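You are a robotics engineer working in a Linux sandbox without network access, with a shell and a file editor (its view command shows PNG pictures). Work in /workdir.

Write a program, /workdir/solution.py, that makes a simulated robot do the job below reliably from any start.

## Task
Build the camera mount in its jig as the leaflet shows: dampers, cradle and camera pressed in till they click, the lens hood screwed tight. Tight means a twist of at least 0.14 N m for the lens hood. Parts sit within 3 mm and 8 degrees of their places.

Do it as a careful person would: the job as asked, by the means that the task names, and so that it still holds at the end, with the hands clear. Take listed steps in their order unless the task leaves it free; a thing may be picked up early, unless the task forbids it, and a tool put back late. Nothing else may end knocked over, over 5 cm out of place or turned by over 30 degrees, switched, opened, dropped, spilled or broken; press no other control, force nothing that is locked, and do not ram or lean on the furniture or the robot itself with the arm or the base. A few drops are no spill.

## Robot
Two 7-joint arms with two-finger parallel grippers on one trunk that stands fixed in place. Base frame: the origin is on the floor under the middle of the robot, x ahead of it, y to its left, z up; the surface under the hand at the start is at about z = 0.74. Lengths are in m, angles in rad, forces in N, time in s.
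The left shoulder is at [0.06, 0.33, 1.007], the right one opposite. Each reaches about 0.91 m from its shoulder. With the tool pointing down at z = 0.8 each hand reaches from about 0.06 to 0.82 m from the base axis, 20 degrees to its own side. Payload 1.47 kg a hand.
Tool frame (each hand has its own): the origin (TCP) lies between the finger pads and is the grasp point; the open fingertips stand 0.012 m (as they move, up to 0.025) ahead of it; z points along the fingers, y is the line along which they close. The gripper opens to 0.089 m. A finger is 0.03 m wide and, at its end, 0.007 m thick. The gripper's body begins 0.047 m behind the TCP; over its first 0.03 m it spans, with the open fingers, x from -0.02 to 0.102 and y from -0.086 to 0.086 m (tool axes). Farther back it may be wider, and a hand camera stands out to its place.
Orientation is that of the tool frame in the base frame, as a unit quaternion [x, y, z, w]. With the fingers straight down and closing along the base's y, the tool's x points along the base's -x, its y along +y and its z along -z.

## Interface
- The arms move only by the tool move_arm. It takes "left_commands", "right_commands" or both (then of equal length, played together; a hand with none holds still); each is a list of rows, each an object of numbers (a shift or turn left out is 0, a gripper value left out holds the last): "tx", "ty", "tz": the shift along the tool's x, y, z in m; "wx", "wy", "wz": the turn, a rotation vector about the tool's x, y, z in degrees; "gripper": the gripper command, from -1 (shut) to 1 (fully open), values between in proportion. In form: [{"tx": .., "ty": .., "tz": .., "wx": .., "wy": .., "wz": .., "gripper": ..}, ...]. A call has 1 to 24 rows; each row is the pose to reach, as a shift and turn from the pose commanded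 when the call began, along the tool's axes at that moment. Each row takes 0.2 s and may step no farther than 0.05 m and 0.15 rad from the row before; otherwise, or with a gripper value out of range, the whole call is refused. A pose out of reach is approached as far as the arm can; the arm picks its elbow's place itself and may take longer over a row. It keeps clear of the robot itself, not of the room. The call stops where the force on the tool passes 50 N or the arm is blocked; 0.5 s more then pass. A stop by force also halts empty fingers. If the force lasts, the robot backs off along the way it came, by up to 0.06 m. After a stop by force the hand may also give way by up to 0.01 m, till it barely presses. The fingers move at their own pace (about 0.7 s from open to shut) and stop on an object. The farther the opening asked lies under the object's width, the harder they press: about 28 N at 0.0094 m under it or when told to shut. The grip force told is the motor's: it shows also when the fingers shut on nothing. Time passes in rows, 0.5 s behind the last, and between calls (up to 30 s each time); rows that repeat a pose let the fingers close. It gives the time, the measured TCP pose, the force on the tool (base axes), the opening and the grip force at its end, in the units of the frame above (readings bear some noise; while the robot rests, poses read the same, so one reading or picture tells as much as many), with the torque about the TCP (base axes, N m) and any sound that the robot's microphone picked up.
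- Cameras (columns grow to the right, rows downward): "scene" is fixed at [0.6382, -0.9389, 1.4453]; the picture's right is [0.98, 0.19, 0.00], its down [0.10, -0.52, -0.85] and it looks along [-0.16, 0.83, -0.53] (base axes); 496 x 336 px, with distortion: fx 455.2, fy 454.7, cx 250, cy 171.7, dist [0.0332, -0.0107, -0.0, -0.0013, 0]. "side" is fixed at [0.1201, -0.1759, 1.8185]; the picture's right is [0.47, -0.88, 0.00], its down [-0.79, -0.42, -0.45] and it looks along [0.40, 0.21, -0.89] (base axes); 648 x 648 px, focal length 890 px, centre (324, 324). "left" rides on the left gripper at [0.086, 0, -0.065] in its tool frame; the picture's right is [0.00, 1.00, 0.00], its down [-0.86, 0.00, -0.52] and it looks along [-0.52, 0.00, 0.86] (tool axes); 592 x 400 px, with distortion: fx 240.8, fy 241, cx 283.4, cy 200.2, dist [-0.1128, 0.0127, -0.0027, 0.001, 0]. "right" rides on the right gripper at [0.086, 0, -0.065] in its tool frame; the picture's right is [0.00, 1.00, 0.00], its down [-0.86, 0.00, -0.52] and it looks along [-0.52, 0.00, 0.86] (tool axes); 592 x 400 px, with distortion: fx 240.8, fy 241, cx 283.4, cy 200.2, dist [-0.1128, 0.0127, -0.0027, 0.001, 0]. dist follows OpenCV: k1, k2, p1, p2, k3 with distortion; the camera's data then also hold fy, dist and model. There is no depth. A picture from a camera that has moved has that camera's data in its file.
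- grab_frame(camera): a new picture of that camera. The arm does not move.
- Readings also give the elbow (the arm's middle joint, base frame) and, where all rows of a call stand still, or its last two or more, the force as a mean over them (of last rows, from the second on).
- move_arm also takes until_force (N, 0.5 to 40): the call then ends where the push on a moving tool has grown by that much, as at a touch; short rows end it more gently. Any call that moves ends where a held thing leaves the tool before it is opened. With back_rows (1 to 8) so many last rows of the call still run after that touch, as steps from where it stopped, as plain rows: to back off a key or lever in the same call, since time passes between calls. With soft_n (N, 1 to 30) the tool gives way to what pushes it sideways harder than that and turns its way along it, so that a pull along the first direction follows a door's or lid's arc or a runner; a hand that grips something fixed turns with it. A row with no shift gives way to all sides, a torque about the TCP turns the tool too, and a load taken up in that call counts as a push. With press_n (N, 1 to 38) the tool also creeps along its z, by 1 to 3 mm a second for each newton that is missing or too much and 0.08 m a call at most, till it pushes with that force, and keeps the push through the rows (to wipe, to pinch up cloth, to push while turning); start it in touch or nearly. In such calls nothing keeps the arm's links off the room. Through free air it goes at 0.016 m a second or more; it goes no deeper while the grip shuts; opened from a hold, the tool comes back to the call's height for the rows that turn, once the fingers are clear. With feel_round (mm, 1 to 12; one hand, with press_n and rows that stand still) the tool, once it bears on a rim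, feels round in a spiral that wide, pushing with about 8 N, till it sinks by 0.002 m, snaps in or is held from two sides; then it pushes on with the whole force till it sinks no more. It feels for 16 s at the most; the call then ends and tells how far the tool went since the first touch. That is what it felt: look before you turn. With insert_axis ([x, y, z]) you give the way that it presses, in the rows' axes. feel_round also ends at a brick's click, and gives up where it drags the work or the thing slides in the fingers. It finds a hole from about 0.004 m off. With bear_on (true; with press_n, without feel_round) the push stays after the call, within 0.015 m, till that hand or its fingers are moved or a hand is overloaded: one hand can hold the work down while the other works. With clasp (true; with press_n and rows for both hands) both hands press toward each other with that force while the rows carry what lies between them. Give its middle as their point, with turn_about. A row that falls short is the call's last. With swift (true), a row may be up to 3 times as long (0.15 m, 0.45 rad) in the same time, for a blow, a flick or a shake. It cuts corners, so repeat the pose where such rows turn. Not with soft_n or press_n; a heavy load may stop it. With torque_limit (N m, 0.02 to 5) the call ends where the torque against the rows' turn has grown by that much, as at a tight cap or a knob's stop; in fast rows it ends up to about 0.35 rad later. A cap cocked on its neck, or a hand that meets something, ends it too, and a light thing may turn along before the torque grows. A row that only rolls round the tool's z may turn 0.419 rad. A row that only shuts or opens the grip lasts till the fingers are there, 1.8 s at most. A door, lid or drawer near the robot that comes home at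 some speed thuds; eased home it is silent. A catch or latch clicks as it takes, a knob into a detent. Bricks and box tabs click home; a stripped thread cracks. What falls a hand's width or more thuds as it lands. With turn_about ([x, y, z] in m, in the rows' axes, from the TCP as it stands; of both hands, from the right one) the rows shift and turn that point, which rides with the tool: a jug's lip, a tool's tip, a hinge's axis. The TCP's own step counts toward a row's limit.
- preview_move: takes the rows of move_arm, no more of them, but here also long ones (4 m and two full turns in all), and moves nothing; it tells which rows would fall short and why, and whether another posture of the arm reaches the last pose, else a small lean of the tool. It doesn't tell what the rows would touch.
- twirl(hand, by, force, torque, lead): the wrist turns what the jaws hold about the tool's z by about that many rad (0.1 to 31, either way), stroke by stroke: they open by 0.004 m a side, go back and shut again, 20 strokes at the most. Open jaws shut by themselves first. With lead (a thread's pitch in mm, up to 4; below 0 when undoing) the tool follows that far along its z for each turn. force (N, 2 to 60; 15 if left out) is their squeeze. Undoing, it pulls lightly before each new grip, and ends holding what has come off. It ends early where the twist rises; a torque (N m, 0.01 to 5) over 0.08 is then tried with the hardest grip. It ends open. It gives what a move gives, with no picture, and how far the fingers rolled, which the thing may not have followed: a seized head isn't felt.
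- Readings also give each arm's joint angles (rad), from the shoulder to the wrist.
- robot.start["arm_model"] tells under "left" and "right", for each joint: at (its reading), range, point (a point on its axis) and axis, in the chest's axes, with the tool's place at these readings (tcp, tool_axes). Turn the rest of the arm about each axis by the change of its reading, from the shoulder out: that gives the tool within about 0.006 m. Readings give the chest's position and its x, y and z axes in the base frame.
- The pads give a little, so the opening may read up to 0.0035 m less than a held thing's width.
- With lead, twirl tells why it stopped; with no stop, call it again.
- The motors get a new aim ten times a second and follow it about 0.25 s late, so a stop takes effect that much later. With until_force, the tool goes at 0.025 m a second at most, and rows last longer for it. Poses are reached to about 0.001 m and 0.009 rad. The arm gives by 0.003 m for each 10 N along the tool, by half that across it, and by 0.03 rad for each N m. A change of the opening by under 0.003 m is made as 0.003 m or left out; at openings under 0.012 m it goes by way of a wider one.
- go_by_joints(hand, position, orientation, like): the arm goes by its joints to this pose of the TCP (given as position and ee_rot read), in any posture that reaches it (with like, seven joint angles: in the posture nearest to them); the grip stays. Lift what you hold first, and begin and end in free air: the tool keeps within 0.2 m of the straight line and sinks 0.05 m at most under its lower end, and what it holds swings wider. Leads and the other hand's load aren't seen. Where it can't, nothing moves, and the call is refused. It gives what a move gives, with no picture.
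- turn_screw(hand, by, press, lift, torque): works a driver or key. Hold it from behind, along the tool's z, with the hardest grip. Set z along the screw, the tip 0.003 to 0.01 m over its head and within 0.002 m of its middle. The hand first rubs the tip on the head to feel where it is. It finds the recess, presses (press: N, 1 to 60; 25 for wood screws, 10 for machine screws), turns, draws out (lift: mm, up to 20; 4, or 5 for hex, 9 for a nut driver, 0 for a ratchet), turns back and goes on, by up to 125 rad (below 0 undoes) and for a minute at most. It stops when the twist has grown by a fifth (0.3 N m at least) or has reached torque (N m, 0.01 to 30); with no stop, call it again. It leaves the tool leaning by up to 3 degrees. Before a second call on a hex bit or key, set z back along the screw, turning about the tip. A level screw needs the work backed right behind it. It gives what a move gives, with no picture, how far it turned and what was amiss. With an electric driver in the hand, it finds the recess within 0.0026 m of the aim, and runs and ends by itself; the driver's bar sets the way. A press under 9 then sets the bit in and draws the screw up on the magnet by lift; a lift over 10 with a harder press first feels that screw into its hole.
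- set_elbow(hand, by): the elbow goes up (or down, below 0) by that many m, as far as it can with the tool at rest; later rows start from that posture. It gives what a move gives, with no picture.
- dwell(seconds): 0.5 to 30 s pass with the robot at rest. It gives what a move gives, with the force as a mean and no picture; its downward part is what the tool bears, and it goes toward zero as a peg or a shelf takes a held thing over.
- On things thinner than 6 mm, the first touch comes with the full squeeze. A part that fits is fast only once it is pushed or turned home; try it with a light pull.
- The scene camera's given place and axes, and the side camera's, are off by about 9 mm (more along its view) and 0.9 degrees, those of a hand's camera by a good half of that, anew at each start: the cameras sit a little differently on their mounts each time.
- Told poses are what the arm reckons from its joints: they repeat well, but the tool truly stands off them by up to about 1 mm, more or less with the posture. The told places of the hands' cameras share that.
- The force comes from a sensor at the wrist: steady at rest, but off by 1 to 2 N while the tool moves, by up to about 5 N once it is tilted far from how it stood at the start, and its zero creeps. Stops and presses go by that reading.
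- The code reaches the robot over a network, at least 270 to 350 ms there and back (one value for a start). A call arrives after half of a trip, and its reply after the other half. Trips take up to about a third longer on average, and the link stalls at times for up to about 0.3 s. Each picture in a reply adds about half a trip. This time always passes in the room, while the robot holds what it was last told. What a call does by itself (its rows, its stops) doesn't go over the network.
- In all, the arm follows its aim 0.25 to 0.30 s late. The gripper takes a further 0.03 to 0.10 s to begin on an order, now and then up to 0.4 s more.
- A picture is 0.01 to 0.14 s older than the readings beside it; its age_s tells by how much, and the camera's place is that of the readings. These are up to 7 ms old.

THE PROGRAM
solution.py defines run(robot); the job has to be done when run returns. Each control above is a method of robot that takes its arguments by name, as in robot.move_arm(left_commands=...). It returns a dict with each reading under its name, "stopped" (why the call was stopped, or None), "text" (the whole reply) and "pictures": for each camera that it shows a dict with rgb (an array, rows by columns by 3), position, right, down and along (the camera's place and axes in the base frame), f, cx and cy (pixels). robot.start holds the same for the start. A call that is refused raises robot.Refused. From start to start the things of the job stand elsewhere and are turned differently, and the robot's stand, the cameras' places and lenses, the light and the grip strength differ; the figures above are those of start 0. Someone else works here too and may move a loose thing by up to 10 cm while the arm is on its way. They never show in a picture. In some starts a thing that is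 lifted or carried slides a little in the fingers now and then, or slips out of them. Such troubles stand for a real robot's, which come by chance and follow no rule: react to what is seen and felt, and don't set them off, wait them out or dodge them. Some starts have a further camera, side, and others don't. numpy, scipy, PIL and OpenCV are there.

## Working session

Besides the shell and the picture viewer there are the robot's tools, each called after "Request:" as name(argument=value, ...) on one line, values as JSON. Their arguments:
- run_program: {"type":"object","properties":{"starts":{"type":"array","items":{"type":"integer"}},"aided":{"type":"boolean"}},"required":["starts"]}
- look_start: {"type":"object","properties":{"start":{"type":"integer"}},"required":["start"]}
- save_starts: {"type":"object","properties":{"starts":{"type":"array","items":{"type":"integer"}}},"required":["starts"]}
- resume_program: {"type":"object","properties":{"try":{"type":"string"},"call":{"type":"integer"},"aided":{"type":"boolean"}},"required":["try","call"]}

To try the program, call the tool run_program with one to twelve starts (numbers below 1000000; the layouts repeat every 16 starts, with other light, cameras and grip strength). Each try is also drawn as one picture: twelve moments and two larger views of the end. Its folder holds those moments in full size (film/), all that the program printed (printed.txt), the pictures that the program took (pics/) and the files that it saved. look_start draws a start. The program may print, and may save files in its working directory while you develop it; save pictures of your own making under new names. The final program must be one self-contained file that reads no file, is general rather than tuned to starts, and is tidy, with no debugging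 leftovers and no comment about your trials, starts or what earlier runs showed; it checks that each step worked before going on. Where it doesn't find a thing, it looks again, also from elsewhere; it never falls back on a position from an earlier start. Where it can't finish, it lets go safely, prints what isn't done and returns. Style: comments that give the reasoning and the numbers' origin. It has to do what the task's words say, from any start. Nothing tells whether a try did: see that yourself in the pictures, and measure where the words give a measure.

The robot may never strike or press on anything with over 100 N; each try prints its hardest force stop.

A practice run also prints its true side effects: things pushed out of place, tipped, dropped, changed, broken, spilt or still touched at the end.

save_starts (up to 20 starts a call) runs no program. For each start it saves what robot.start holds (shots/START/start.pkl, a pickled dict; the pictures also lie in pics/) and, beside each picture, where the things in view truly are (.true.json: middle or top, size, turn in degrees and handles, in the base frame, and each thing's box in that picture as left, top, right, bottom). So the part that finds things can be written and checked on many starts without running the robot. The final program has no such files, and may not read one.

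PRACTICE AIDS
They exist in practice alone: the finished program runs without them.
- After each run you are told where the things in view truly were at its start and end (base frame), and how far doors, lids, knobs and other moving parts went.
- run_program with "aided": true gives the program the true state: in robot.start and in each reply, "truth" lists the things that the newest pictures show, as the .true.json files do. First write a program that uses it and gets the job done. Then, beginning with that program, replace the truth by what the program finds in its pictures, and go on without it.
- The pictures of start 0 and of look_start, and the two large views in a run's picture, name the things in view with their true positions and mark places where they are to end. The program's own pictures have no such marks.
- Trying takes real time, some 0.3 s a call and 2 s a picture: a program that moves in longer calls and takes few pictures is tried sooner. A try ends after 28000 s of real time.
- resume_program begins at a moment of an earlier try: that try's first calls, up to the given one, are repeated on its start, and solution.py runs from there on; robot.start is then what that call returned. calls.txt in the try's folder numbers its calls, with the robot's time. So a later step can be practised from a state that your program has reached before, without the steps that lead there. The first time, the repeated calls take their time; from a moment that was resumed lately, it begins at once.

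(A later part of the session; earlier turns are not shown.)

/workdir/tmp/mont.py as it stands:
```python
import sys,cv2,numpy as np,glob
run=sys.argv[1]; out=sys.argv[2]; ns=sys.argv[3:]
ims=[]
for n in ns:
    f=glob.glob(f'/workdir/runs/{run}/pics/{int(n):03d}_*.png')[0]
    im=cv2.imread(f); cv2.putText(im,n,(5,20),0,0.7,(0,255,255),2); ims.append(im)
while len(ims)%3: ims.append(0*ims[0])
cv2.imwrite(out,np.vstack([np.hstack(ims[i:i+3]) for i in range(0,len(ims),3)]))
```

Request:
run_program(starts=[8000,8001,8002,8003,8004,8005,8006,8007,8008,8009,8010,8011])

```text
start 8000: the program ran to its end; ended at 661 s after 329 calls; force stops 0; side effects: none; picture: runs/058_start8000/film.png
truly, at the start (base frame, m): rubber damper middle [0.655, 0.236, 0.76], turned 63.0 degrees; rubber damper middle [0.431, 0.067, 0.76], turned 152.0 degrees; rubber damper middle [0.742, 0.134, 0.76], turned 13.0 degrees; rubber damper middle [0.529, 0.206, 0.76], turned 10.0 degrees; camera cradle middle [0.561, -0.197, 0.747], turned -65.0 degrees; mapping camera middle [0.672, -0.07, 0.766], turned 32.0 degrees; lens hood middle [0.463, 0.139, 0.749], turned -135.0 degrees; damper holder middle [0.565, 0.295, 0.747], turned -90.0 degrees; cradle rest middle [0.55, -0.1, 0.747], turned -90.0 degrees; hanger plate middle [0.58, 0.09, 0.764], turned -90.0 degrees
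truly, at the end (base frame, m): rubber damper middle [0.562, 0.133, 0.778], turned 54.0 degrees; rubber damper middle [0.6, 0.133, 0.778], turned 168.0 degrees; rubber damper middle [0.598, 0.047, 0.778], turned 70.0 degrees; rubber damper middle [0.56, 0.047, 0.778], turned -9.0 degrees; camera cradle middle [0.58, 0.09, 0.792], turned 89.0 degrees; mapping camera middle [0.58, 0.09, 0.814], turned 89.0 degrees; lens hood middle [0.58, 0.09, 0.844], turned -174.0 degrees
The camera mount is built.

start 8001: the program ran to its end; ended at 626 s after 322 calls; force stops 0; side effects: none; picture: runs/058_start8001/film.png
truly, at the start (base frame, m): rubber damper middle [0.668, 0.106, 0.76], turned 142.0 degrees; rubber damper middle [0.706, 0.193, 0.76], turned 47.0 degrees; rubber damper middle [0.367, 0.21, 0.76], turned -129.0 degrees; rubber damper middle [0.469, 0.148, 0.76], turned 90.0 degrees; camera cradle middle [0.411, -0.064, 0.747], turned 31.0 degrees; mapping camera middle [0.635, -0.043, 0.766], turned 118.0 degrees; lens hood middle [0.442, 0.082, 0.749], turned -61.0 degrees; cradle rest middle [0.55, -0.1, 0.747], turned -90.0 degrees; damper holder middle [0.565, 0.295, 0.747], turned -90.0 degrees; hanger plate middle [0.58, 0.09, 0.764], turned -90.0 degrees
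truly, at the end (base frame, m): rubber damper middle [0.56, 0.047, 0.778], turned 124.0 degrees; rubber damper middle [0.562, 0.133, 0.778], turned 93.0 degrees; rubber damper middle [0.598, 0.047, 0.778], turned -118.0 degrees; rubber damper middle [0.6, 0.133, 0.778], turned 92.0 degrees; camera cradle middle [0.58, 0.09, 0.792], turned 89.0 degrees; mapping camera middle [0.58, 0.09, 0.814], turned 89.0 degrees; lens hood middle [0.58, 0.09, 0.844], turned -53.0 degrees
The camera mount is built.

start 8002: the program ran to its end; ended at 676 s after 354 calls; force stops 0; side effects: none; picture: runs/058_start8002/film.png
truly, at the start (base frame, m): rubber damper middle [0.716, 0.241, 0.76], turned 75.0 degrees; rubber damper middle [0.724, 0.305, 0.76], turned 10.0 degrees; rubber damper middle [0.457, 0.084, 0.76], turned -9.0 degrees; rubber damper middle [0.703, -0.071, 0.76], turned -146.0 degrees; camera cradle middle [0.617, -0.188, 0.76], turned -148.0 degrees; mapping camera middle [0.843, -0.16, 0.766], turned -70.0 degrees; lens hood middle [0.528, -0.048, 0.749], turned 111.0 degrees; cradle rest middle [0.6, -0.15, 0.747], turned -90.0 degrees; hanger plate middle [0.63, 0.04, 0.764], turned -90.0 degrees
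truly, at the end (base frame, m): rubber damper middle [0.65, 0.083, 0.778], turned 121.0 degrees; rubber damper middle [0.648, -0.003, 0.778], turned -38.0 degrees; rubber damper middle [0.612, 0.083, 0.778], turned -12.0 degrees; rubber damper middle [0.61, -0.003, 0.778], turned -165.0 degrees; camera cradle middle [0.63, 0.04, 0.792], turned -91.0 degrees; mapping camera middle [0.63, 0.04, 0.814], turned -90.0 degrees; lens hood middle [0.63, 0.04, 0.844], turned 115.0 degrees
The camera mount is built.

start 8003: the program ran to its end; ended at 742 s after 374 calls; force stops 0; side effects: none; picture: runs/058_start8003/film.png
truly, at the start (base frame, m): rubber damper middle [0.667, 0.042, 0.76], turned -12.0 degrees; rubber damper middle [0.701, -0.109, 0.76], turned 90.0 degrees; rubber damper middle [0.558, 0.197, 0.76], turned 61.0 degrees; rubber damper middle [0.467, -0.041, 0.76], turned -52.0 degrees; camera cradle middle [0.543, -0.256, 0.76], turned -158.0 degrees; mapping camera middle [0.695, -0.176, 0.766], turned 28.0 degrees; lens hood middle [0.676, -0.269, 0.749], turned 30.0 degrees; damper holder middle [0.565, 0.095, 0.747], turned -90.0 degrees; cradle rest middle [0.565, -0.287, 0.747], turned -85.0 degrees; hanger plate middle [0.58, -0.11, 0.764], turned -90.0 degrees
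truly, at the end (base frame, m): rubber damper middle [0.6, -0.067, 0.778], turned 0.0 degrees; rubber damper middle [0.598, -0.153, 0.778], turned 58.0 degrees; rubber damper middle [0.56, -0.153, 0.778], turned 73.0 degrees; rubber damper middle [0.562, -0.067, 0.778], turned -64.0 degrees; camera cradle middle [0.58, -0.11, 0.792], turned -91.0 degrees; mapping camera middle [0.58, -0.11, 0.814], turned 90.0 degrees; lens hood middle [0.58, -0.11, 0.844], turned 11.0 degrees
Setback: the camera stays on the rim
The camera mount is built.

start 8004: the program ran to its end; ended at 676 s after 337 calls; force stops 0; side effects: none; picture: runs/058_start8004/film.png
truly, at the start (base frame, m): rubber damper middle [0.743, 0.3, 0.76], turned 115.0 degrees; rubber damper middle [0.44, 0.162, 0.76], turned 83.0 degrees; rubber damper middle [0.759, 0.397, 0.76], turned -15.0 degrees; rubber damper middle [0.524, 0.126, 0.76], turned -16.0 degrees; camera cradle middle [0.655, -0.262, 0.747], turned 99.0 degrees; mapping camera middle [0.801, -0.187, 0.766], turned 159.0 degrees; lens hood middle [0.728, 0.083, 0.749], turned 7.0 degrees; cradle rest middle [0.6, -0.1, 0.747], turned -90.0 degrees; hanger plate middle [0.63, 0.09, 0.764], turned -90.0 degrees; damper holder middle [0.615, 0.295, 0.747], turned -90.0 degrees
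truly, at the end (base frame, m): rubber damper middle [0.612, 0.133, 0.778], turned 101.0 degrees; rubber damper middle [0.65, 0.133, 0.778], turned 94.0 degrees; rubber damper middle [0.648, 0.047, 0.778], turned -41.0 degrees; rubber damper middle [0.61, 0.047, 0.778], turned -15.0 degrees; camera cradle middle [0.63, 0.09, 0.792], turned -91.0 degrees; mapping camera middle [0.63, 0.09, 0.814], turned -91.0 degrees; lens hood middle [0.63, 0.09, 0.844], turned 9.0 degrees
The camera mount is built.

start 8005: the program ran to its end; ended at 773 s after 388 calls; force stops 0; side effects: none; picture: runs/058_start8005/film.png
truly, at the start (base frame, m): rubber damper middle [0.734, -0.183, 0.76], turned 153.0 degrees; rubber damper middle [0.657, -0.18, 0.76], turned -96.0 degrees; rubber damper middle [0.707, 0.2, 0.76], turned 80.0 degrees; rubber damper middle [0.55, -0.184, 0.76], turned 9.0 degrees; camera cradle middle [0.497, 0.006, 0.747], turned 25.0 degrees; mapping camera middle [0.685, -0.252, 0.766], turned -40.0 degrees; lens hood middle [0.771, -0.003, 0.749], turned -31.0 degrees; cradle rest middle [0.6, -0.25, 0.747], turned -90.0 degrees; hanger plate middle [0.63, -0.06, 0.764], turned -90.0 degrees; damper holder middle [0.615, 0.145, 0.747], turned -90.0 degrees
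truly, at the end (base frame, m): rubber damper middle [0.61, -0.103, 0.778], turned 153.0 degrees; rubber damper middle [0.612, -0.017, 0.778], turned -80.0 degrees; rubber damper middle [0.65, -0.017, 0.778], turned 94.0 degrees; rubber damper middle [0.648, -0.103, 0.778], turned 12.0 degrees; camera cradle middle [0.63, -0.06, 0.792], turned 89.0 degrees; mapping camera middle [0.63, -0.06, 0.814], turned 89.0 degrees; lens hood middle [0.63, -0.06, 0.844], turned -8.0 degrees
Setback: the cradle is not where it was
Setback: no loose cradle was where it had been seen
The camera mount is built.

start 8006: the program ran to its end; ended at 695 s after 338 calls; force stops 0; side effects: none; picture: runs/058_start8006/film.png
truly, at the start (base frame, m): rubber damper middle [0.653, 0.114, 0.76], turned -87.0 degrees; rubber damper middle [0.49, 0.066, 0.76], turned 98.0 degrees; rubber damper middle [0.468, -0.002, 0.76], turned -107.0 degrees; rubber damper middle [0.697, 0.168, 0.76], turned -37.0 degrees; camera cradle middle [0.523, -0.215, 0.76], turned -119.0 degrees; mapping camera middle [0.699, -0.093, 0.766], turned -78.0 degrees; lens hood middle [0.659, 0.245, 0.749], turned -28.0 degrees; cradle rest middle [0.55, -0.2, 0.747], turned -90.0 degrees; hanger plate middle [0.58, -0.01, 0.764], turned -90.0 degrees; damper holder middle [0.565, 0.195, 0.747], turned -90.0 degrees
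truly, at the end (base frame, m): rubber damper middle [0.562, 0.033, 0.778], turned -102.0 degrees; rubber damper middle [0.6, 0.033, 0.778], turned 116.0 degrees; rubber damper middle [0.56, -0.053, 0.778], turned -118.0 degrees; rubber damper middle [0.598, -0.053, 0.778], turned 3.0 degrees; camera cradle middle [0.58, -0.01, 0.792], turned -91.0 degrees; mapping camera middle [0.58, -0.01, 0.814], turned -91.0 degrees; lens hood middle [0.58, -0.01, 0.844], turned -49.0 degrees
The camera mount is built.

start 8007: the program ran to its end; ended at 758 s after 387 calls; force stops 0; side effects: none; picture: runs/058_start8007/film.png
truly, at the start (base frame, m): rubber damper middle [0.55, 0.105, 0.76], turned 72.0 degrees; rubber damper middle [0.508, 0.15, 0.76], turned 32.0 degrees; rubber damper middle [0.729, -0.101, 0.76], turned -68.0 degrees; rubber damper middle [0.56, 0.15, 0.76], turned -98.0 degrees; camera cradle middle [0.581, -0.157, 0.756], turned -36.0 degrees; mapping camera middle [0.777, -0.197, 0.766], turned -82.0 degrees; lens hood middle [0.675, 0.374, 0.749], turned -59.0 degrees; damper holder middle [0.665, 0.245, 0.747], turned -90.0 degrees; cradle rest middle [0.633, -0.195, 0.747], turned -106.0 degrees; hanger plate middle [0.68, 0.04, 0.764], turned -90.0 degrees
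truly, at the end (base frame, m): rubber damper middle [0.662, 0.083, 0.778], turned 74.0 degrees; rubber damper middle [0.66, -0.003, 0.778], turned 24.0 degrees; rubber damper middle [0.698, -0.003, 0.778], turned -86.0 degrees; rubber damper middle [0.7, 0.083, 0.778], turned -94.0 degrees; camera cradle middle [0.68, 0.04, 0.792], turned -91.0 degrees; mapping camera middle [0.68, 0.04, 0.814], turned -91.0 degrees; lens hood middle [0.68, 0.04, 0.844], turned -86.0 degrees
Setback: the left arm was stopped (stopped in row 1 (left hand): the held thing left the tool; the commanded pose is now the measured one)
The camera mount is built.

start 8008: the program ran to its end; ended at 648 s after 329 calls; force stops 0; side effects: none; picture: runs/058_start8008/film.png
truly, at the start (base frame, m): rubber damper middle [0.736, -0.131, 0.76], turned 73.0 degrees; rubber damper middle [0.73, -0.195, 0.76], turned -127.0 degrees; rubber damper middle [0.725, -0.085, 0.76], turned 39.0 degrees; rubber damper middle [0.749, -0.026, 0.76], turned 48.0 degrees; camera cradle middle [0.45, -0.124, 0.747], turned -151.0 degrees; mapping camera middle [0.702, -0.36, 0.766], turned 149.0 degrees; lens hood middle [0.494, 0.102, 0.749], turned -147.0 degrees; damper holder middle [0.615, 0.095, 0.747], turned -90.0 degrees; hanger plate middle [0.63, -0.11, 0.764], turned -90.0 degrees; cradle rest middle [0.6, -0.3, 0.747], turned -90.0 degrees
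truly, at the end (base frame, m): rubber damper middle [0.648, -0.153, 0.778], turned 18.0 degrees; rubber damper middle [0.61, -0.153, 0.778], turned 161.0 degrees; rubber damper middle [0.612, -0.067, 0.778], turned 5.0 degrees; rubber damper middle [0.65, -0.067, 0.778], turned 10.0 degrees; camera cradle middle [0.63, -0.11, 0.792], turned -91.0 degrees; mapping camera middle [0.63, -0.11, 0.814], turned 89.0 degrees; lens hood middle [0.63, -0.11, 0.844], turned -165.0 degrees
The camera mount is built.

start 8009: the program ran to its end; ended at 670 s after 330 calls; force stops 0; side effects: none; picture: runs/058_start8009/film.png
truly, at the start (base frame, m): rubber damper middle [0.604, -0.071, 0.76], turned -150.0 degrees; rubber damper middle [0.471, 0.097, 0.76], turned -6.0 degrees; rubber damper middle [0.686, 0.087, 0.76], turned -129.0 degrees; rubber damper middle [0.672, 0.13, 0.76], turned 136.0 degrees; camera cradle middle [0.443, -0.103, 0.747], turned 88.0 degrees; mapping camera middle [0.645, -0.247, 0.766], turned 151.0 degrees; lens hood middle [0.664, -0.098, 0.749], turned -68.0 degrees; damper holder middle [0.565, 0.245, 0.747], turned -90.0 degrees; hanger plate middle [0.58, 0.04, 0.764], turned -90.0 degrees; cradle rest middle [0.55, -0.15, 0.747], turned -90.0 degrees
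truly, at the end (base frame, m): rubber damper middle [0.598, -0.003, 0.778], turned -144.0 degrees; rubber damper middle [0.562, 0.083, 0.778], turned -5.0 degrees; rubber damper middle [0.6, 0.083, 0.778], turned -126.0 degrees; rubber damper middle [0.56, -0.003, 0.778], turned 147.0 degrees; camera cradle middle [0.58, 0.04, 0.792], turned 89.0 degrees; mapping camera middle [0.58, 0.04, 0.814], turned -91.0 degrees; lens hood middle [0.58, 0.04, 0.844], turned -52.0 degrees
The camera mount is built.

start 8010: the program ran to its end; ended at 739 s after 355 calls; force stops 0; side effects: none; picture: runs/058_start8010/film.png
truly, at the start (base frame, m): rubber damper middle [0.44, 0.231, 0.76], turned -40.0 degrees; rubber damper middle [0.471, 0.074, 0.76], turned -103.0 degrees; rubber damper middle [0.437, 0.008, 0.76], turned 154.0 degrees; rubber damper middle [0.483, -0.08, 0.76], turned -59.0 degrees; camera cradle middle [0.553, -0.224, 0.757], turned -142.0 degrees; mapping camera middle [0.674, -0.311, 0.766], turned 149.0 degrees; lens hood middle [0.696, 0.147, 0.749], turned -144.0 degrees; cradle rest middle [0.566, -0.166, 0.747], turned -115.0 degrees; hanger plate middle [0.58, -0.01, 0.764], turned -90.0 degrees; damper holder middle [0.565, 0.195, 0.747], turned -90.0 degrees
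truly, at the end (base frame, m): rubber damper middle [0.598, -0.053, 0.778], turned -20.0 degrees; rubber damper middle [0.6, 0.033, 0.778], turned -83.0 degrees; rubber damper middle [0.562, 0.033, 0.778], turned 159.0 degrees; rubber damper middle [0.56, -0.053, 0.778], turned -58.0 degrees; camera cradle middle [0.58, -0.01, 0.792], turned -91.0 degrees; mapping camera middle [0.58, -0.01, 0.814], turned -91.0 degrees; lens hood middle [0.58, -0.01, 0.844], turned -130.0 degrees
The camera mount is built.

start 8011: the program ran to its end; ended at 1236 s after 610 calls; force stops 0; side effects: none; picture: runs/058_start8011/film.png
truly, at the start (base frame, m): rubber damper middle [0.389, 0.09, 0.76], turned 135.0 degrees; rubber damper middle [0.692, 0.105, 0.76], turned -175.0 degrees; rubber damper middle [0.492, -0.065, 0.749], turned 79.0 degrees; rubber damper middle [0.744, -0.143, 0.76], turned -12.0 degrees; camera cradle middle [0.393, -0.169, 0.747], turned -82.0 degrees; mapping camera middle [0.693, -0.025, 0.766], turned 176.0 degrees; lens hood middle [0.408, -0.038, 0.749], turned -47.0 degrees; cradle rest middle [0.55, -0.25, 0.747], turned -90.0 degrees; hanger plate middle [0.58, -0.06, 0.764], turned -90.0 degrees; damper holder middle [0.565, 0.145, 0.747], turned -90.0 degrees
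truly, at the end (base frame, m): rubber damper middle [0.562, -0.017, 0.778], turned 154.0 degrees; rubber damper middle [0.598, -0.103, 0.778], turned -149.0 degrees; rubber damper middle [0.6, -0.017, 0.778], turned -77.0 degrees; rubber damper middle [0.56, -0.103, 0.778], turned -44.0 degrees; camera cradle middle [0.58, -0.06, 0.792], turned -91.0 degrees; mapping camera middle [0.58, -0.06, 0.814], turned 89.0 degrees; lens hood middle [0.58, -0.06, 0.844], turned -146.0 degrees
Setback: the left arm was stopped (stopped in row 7 (left hand): the held thing left the tool; the commanded pose is now the measured one)
Setback: the cradle is not where it was
Setback: the right arm was stopped (stopped in row 3 (right hand): the held thing left the tool; the commanded pose is now the measured one)
Setback: the right arm was stopped (stopped in row 6 (right hand): the held thing left the tool; the commanded pose is now the measured one)
Setback: the right arm was stopped (stopped in row 9 (right hand): the held thing left the tool; the commanded pose is now the measured one)
The camera mount is built.
```

View /workdir/runs/058_start8011/film.png

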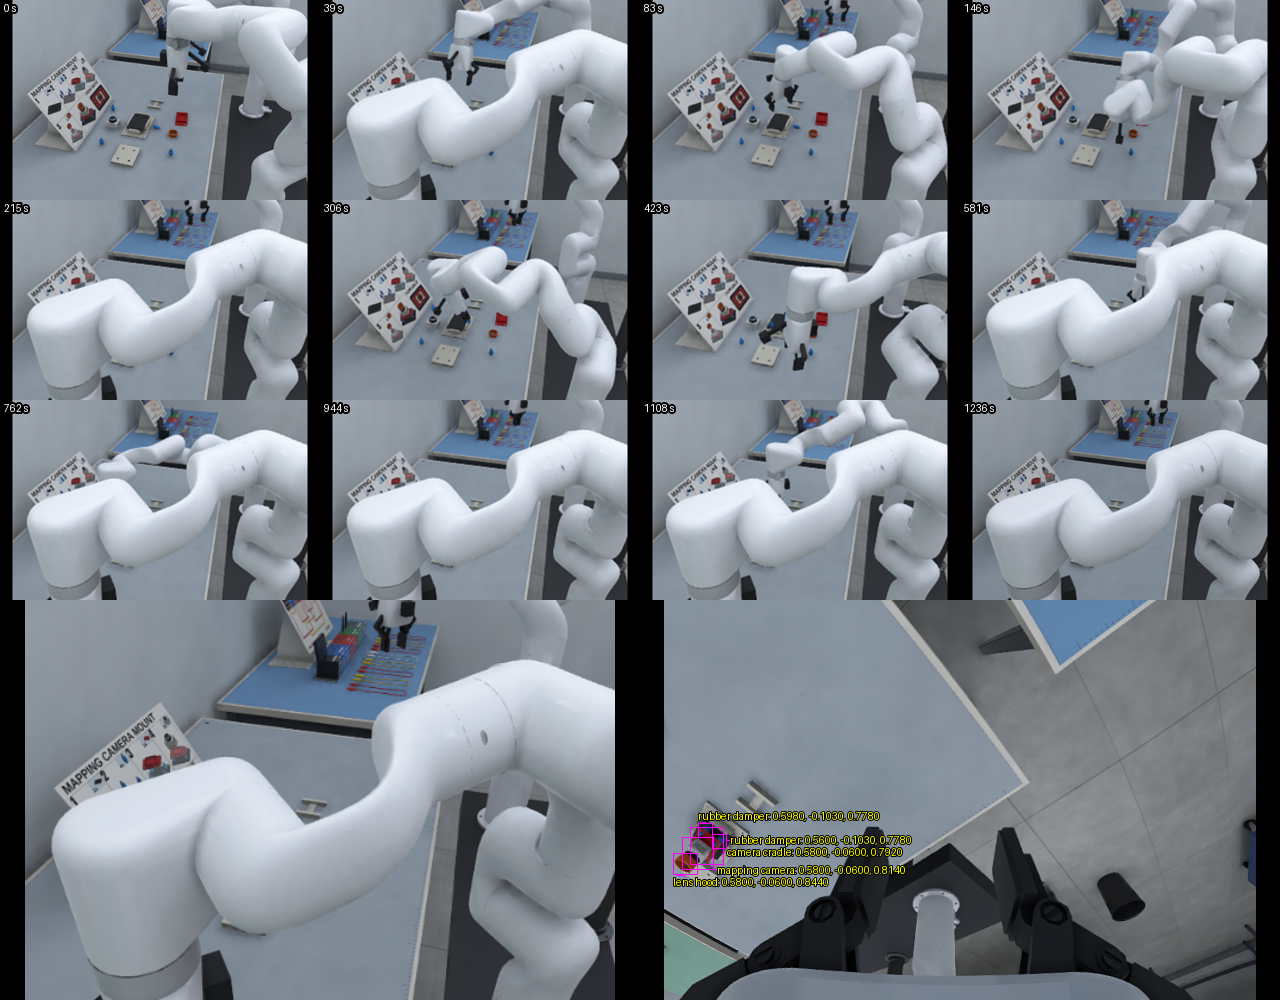

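View /workdir/runs/058_start8003/film.png

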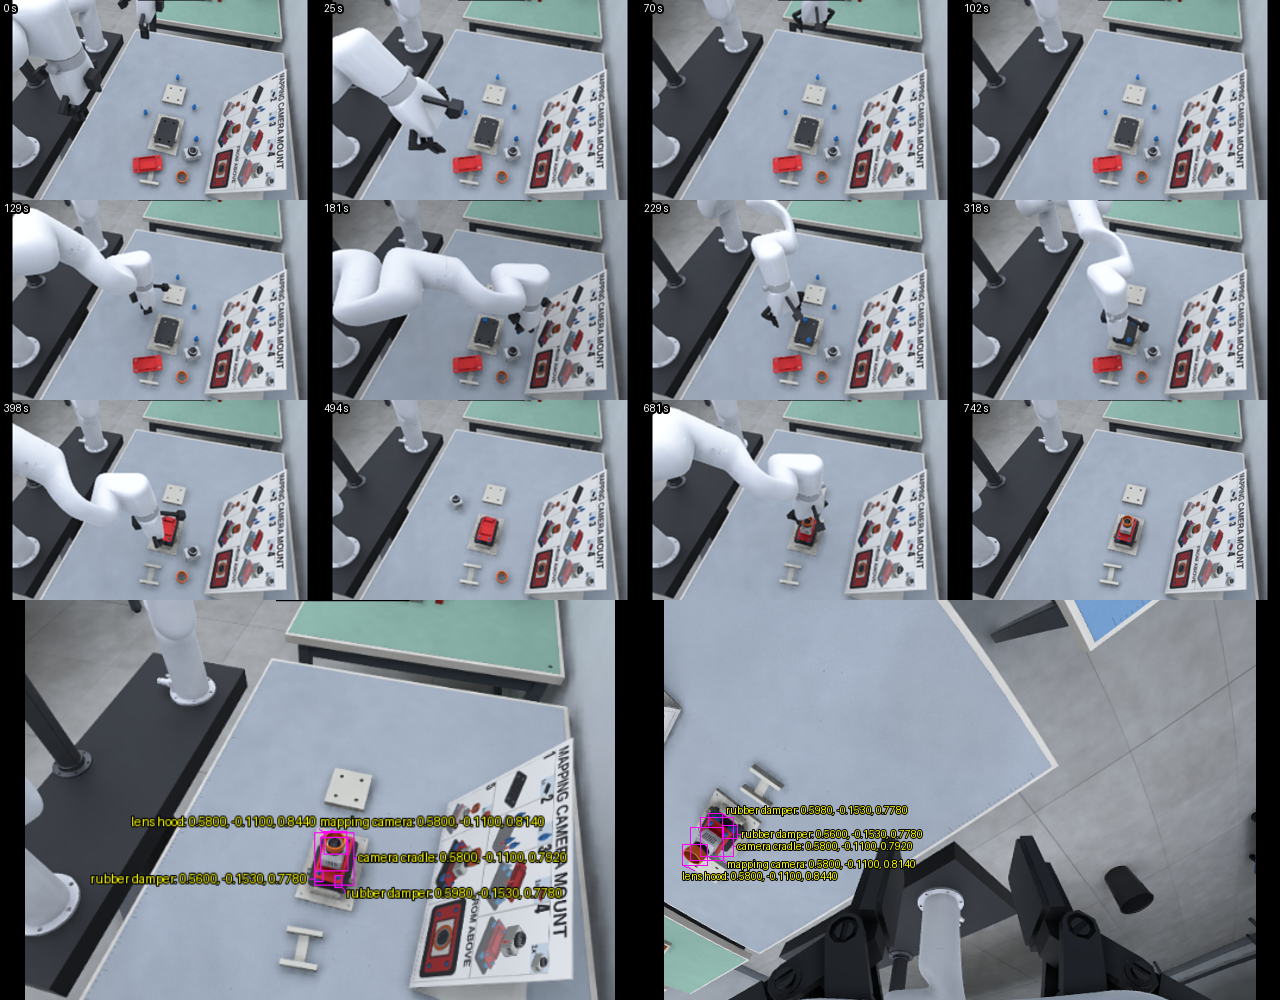

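```bash
cd /workdir; ls runs/058_start8003; cat runs/058_start8003/printed.txt; tail -22 runs/058_start8003/calls.txt | cut -c1-220; grep -n -i "feel_round" runs/058_start80*/calls.txt | cut -c1-250
```

```text
calls.txt
film
film.png
pics
printed.txt
solution.py
Setback: the camera stays on the rim
The camera mount is built.
353 640.9 s twirl
354 645.8 s move_arm
355 654.3 s twirl
356 659.1 s move_arm
357 667.6 s twirl
358 672.5 s move_arm
359 681.1 s twirl
360 686.0 s move_arm
361 694.4 s twirl
362 699.3 s move_arm
363 707.9 s twirl
364 712.8 s move_arm
365 725.7 s twirl
366 727.7 s move_arm
367 729.1 s move_arm
368 730.6 s move_arm
369 732.0 s move_arm
370 733.5 s move_arm
371 734.7 s move_arm
372 736.1 s move_arm
373 740.9 s move_arm
374 742.2 s go_by_joints
```

```bash
cd /workdir && ls runs/058_start8003/pics | grep png | tr '\n' ' '; echo; awk '$2>425 && $2<500' runs/058_start8003/calls.txt | tr '\n' ';'; cat mont.py
```

```text
000_left.png 000_right.png 000_scene.png 000_side.png 005_left.png 008_left.png 010_left.png 013_left.png 017_right.png 019_right.png 022_right.png 024_right.png 028_right.png 031_right.png 033_right.png 036_right.png 038_right.png 045_left.png 048_left.png 050_left.png 053_left.png 055_left.png 062_right.png 065_right.png 067_right.png 070_right.png 073_right.png 078_right.png 086_right.png 089_right.png 103_right.png 105_right.png 108_right.png 110_right.png 114_right.png 117_right.png 124_right.png 126_right.png 140_right.png 142_right.png 148_left.png 150_left.png 153_left.png 155_left.png 158_left.png 162_left.png 167_left.png 169_left.png 184_left.png 186_left.png 188_left.png 190_left.png 193_left.png 198_left.png 206_left.png 208_left.png 222_left.png 224_left.png 230_right.png 232_right.png 234_right.png 236_right.png 240_right.png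 243_right.png 247_right.png 249_right.png 268_right.png 270_right.png 272_right.png 274_right.png 277_right.png 281_right.png 287_right.png 289_right.png 311_left.png 313_left.png 319_right.png 321_right.png 324_right.png 327_right.png 332_right.png 334_right.png 351_right.png 354_right.png 356_right.png 358_right.png 361_right.png 364_right.png 371_right.png 373_right.png 382_right.png 385_right.png 388_right.png 393_right.png 
243 426.4 s move_arm;244 427.7 s move_arm;245 429.7 s move_arm;246 431.2 s move_arm;247 433.9 s move_arm;248 434.2 s grab_frame;249 436.1 s move_arm;250 436.4 s grab_frame;251 438.0 s move_arm;252 440.4 s move_arm;253 442.0 s move_arm;254 443.7 s move_arm;255 445.3 s move_arm;256 453.1 s move_arm;257 454.6 s move_arm;258 455.9 s dwell;259 457.3 s move_arm;260 459.5 s move_arm;261 461.0 s move_arm;262 465.7 s move_arm;263 467.0 s move_arm;264 468.5 s move_arm;265 471.6 s move_arm;266 474.6 s move_arm;267 476.2 s go_by_joints;268 479.4 s move_arm;269 482.4 s move_arm;270 482.7 s grab_frame;271 484.8 s move_arm;272 485.1 s grab_frame;273 493.8 s move_arm;274 494.9 s go_by_joints;275 499.4 s move_arm;import sys
from PIL import Image, ImageDraw
def mont(files,out,cols=3,scale=1.0,crop=None,labels=None):
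    ims=[Image.open(f).convert('RGB') for f in files]
    if crop: ims=[i.crop(crop) for i in ims]
    ims=[i.resize((int(i.width*scale),int(i.height*scale)),Image.LANCZOS) for i in ims]
    w=max(i.width for i in ims);h=max(i.height for i in ims)
    rows=(len(ims)+cols-1)//cols
    M=Image.new('RGB',(w*cols,h*rows))
    d=ImageDraw.Draw(M)
    for k,i in enumerate(ims):
        M.paste(i,((k%cols)*w,(k//cols)*h))
        d.text(((k%cols)*w+3,(k//cols)*h+3),(labels[k] if labels else files[k][-34:]),fill=(255,255,0))
    M.save(out)
if __name__=='__main__':
    import argparse
    p=argparse.ArgumentParser();p.add_argument('f',nargs='+');p.add_argument('-c',type=int,default=3);p.add_argument('-s',type=float,default=1);p.add_argument('-o',default='/tmp/a.png');p.add_argument('-r',default=None)
    a=p.parse_args();mont(a.f,a.o,a.c,a.s,tuple(map(int,a.r.split(','))) if a.r else None)
```

```bash
cd /workdir && P=runs/058_start8003/pics; python3 mont.py $P/277_right.png $P/281_right.png $P/287_right.png $P/289_right.png $P/332_right.png $P/334_right.png -c 2 -o /tmp/a.png; P=runs/058_start8011/pics; ls $P | grep png | tr '\n' ' '
```

```text
000_left.png 000_right.png 000_scene.png 000_side.png 005_left.png 008_left.png 010_left.png 013_left.png 017_right.png 019_right.png 022_right.png 024_right.png 028_right.png 031_right.png 033_right.png 036_right.png 038_right.png 047_left.png 049_left.png 052_left.png 054_left.png 057_left.png 065_right.png 068_right.png 072_right.png 076_right.png 087_left.png 089_left.png 105_left.png 107_left.png 109_left.png 112_left.png 118_right.png 120_right.png 122_right.png 124_right.png 130_left.png 132_left.png 135_left.png 137_left.png 145_right.png 150_right.png 161_left.png 163_left.png 178_left.png 180_left.png 195_left.png 197_left.png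 204_right.png 206_right.png 209_right.png 211_right.png 214_right.png 218_right.png 226_right.png 228_right.png 241_right.png 243_right.png 251_left.png 253_left.png 256_left.png 258_left.png 262_left.png 266_left.png 273_left.png 275_left.png 290_left.png 292_left.png 294_left.png 297_left.png 300_left.png 303_left.png 309_left.png 311_left.png 325_left.png 327_left.png 334_right.png 337_right.png 339_right.png 341_right.png 344_right.png 349_right.png 357_right.png 359_right.png 361_right.png 364_right.png 366_right.png 368_right.png 371_right.png 374_right.png 378_right.png 380_right.png 395_right.png 397_right.png 399_right.png 401_right.png 404_right.png 408_right.png 418_left.png 420_left.png 422_left.png 424_left.png 429_right.png 431_right.png 433_right.png 436_right.png 438_right.png 440_right.png 442_right.png 444_right.png 447_right.png 452_right.png 457_right.png 459_right.png 475_right.png 478_right.png 480_right.png 482_right.png 486_right.png 489_right.png 498_left.png 501_left.png 503_left.png 506_left.png 511_right.png 513_right.png 515_right.png 517_right.png 519_right.png 521_right.png 528_left.png 531_left.png 538_right.png 542_right.png 553_left.png 555_left.png 557_left.png 560_left.png 564_right.png 566_right.png 568_right.png 570_right.png 572_right.png 574_right.png 579_right.png 582_right.png 589_left.png 592_left.png 600_right.png 602_right.png 616_right.png 618_right.png 630_right.png 633_right.png 636_right.png 641_right.png 
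```

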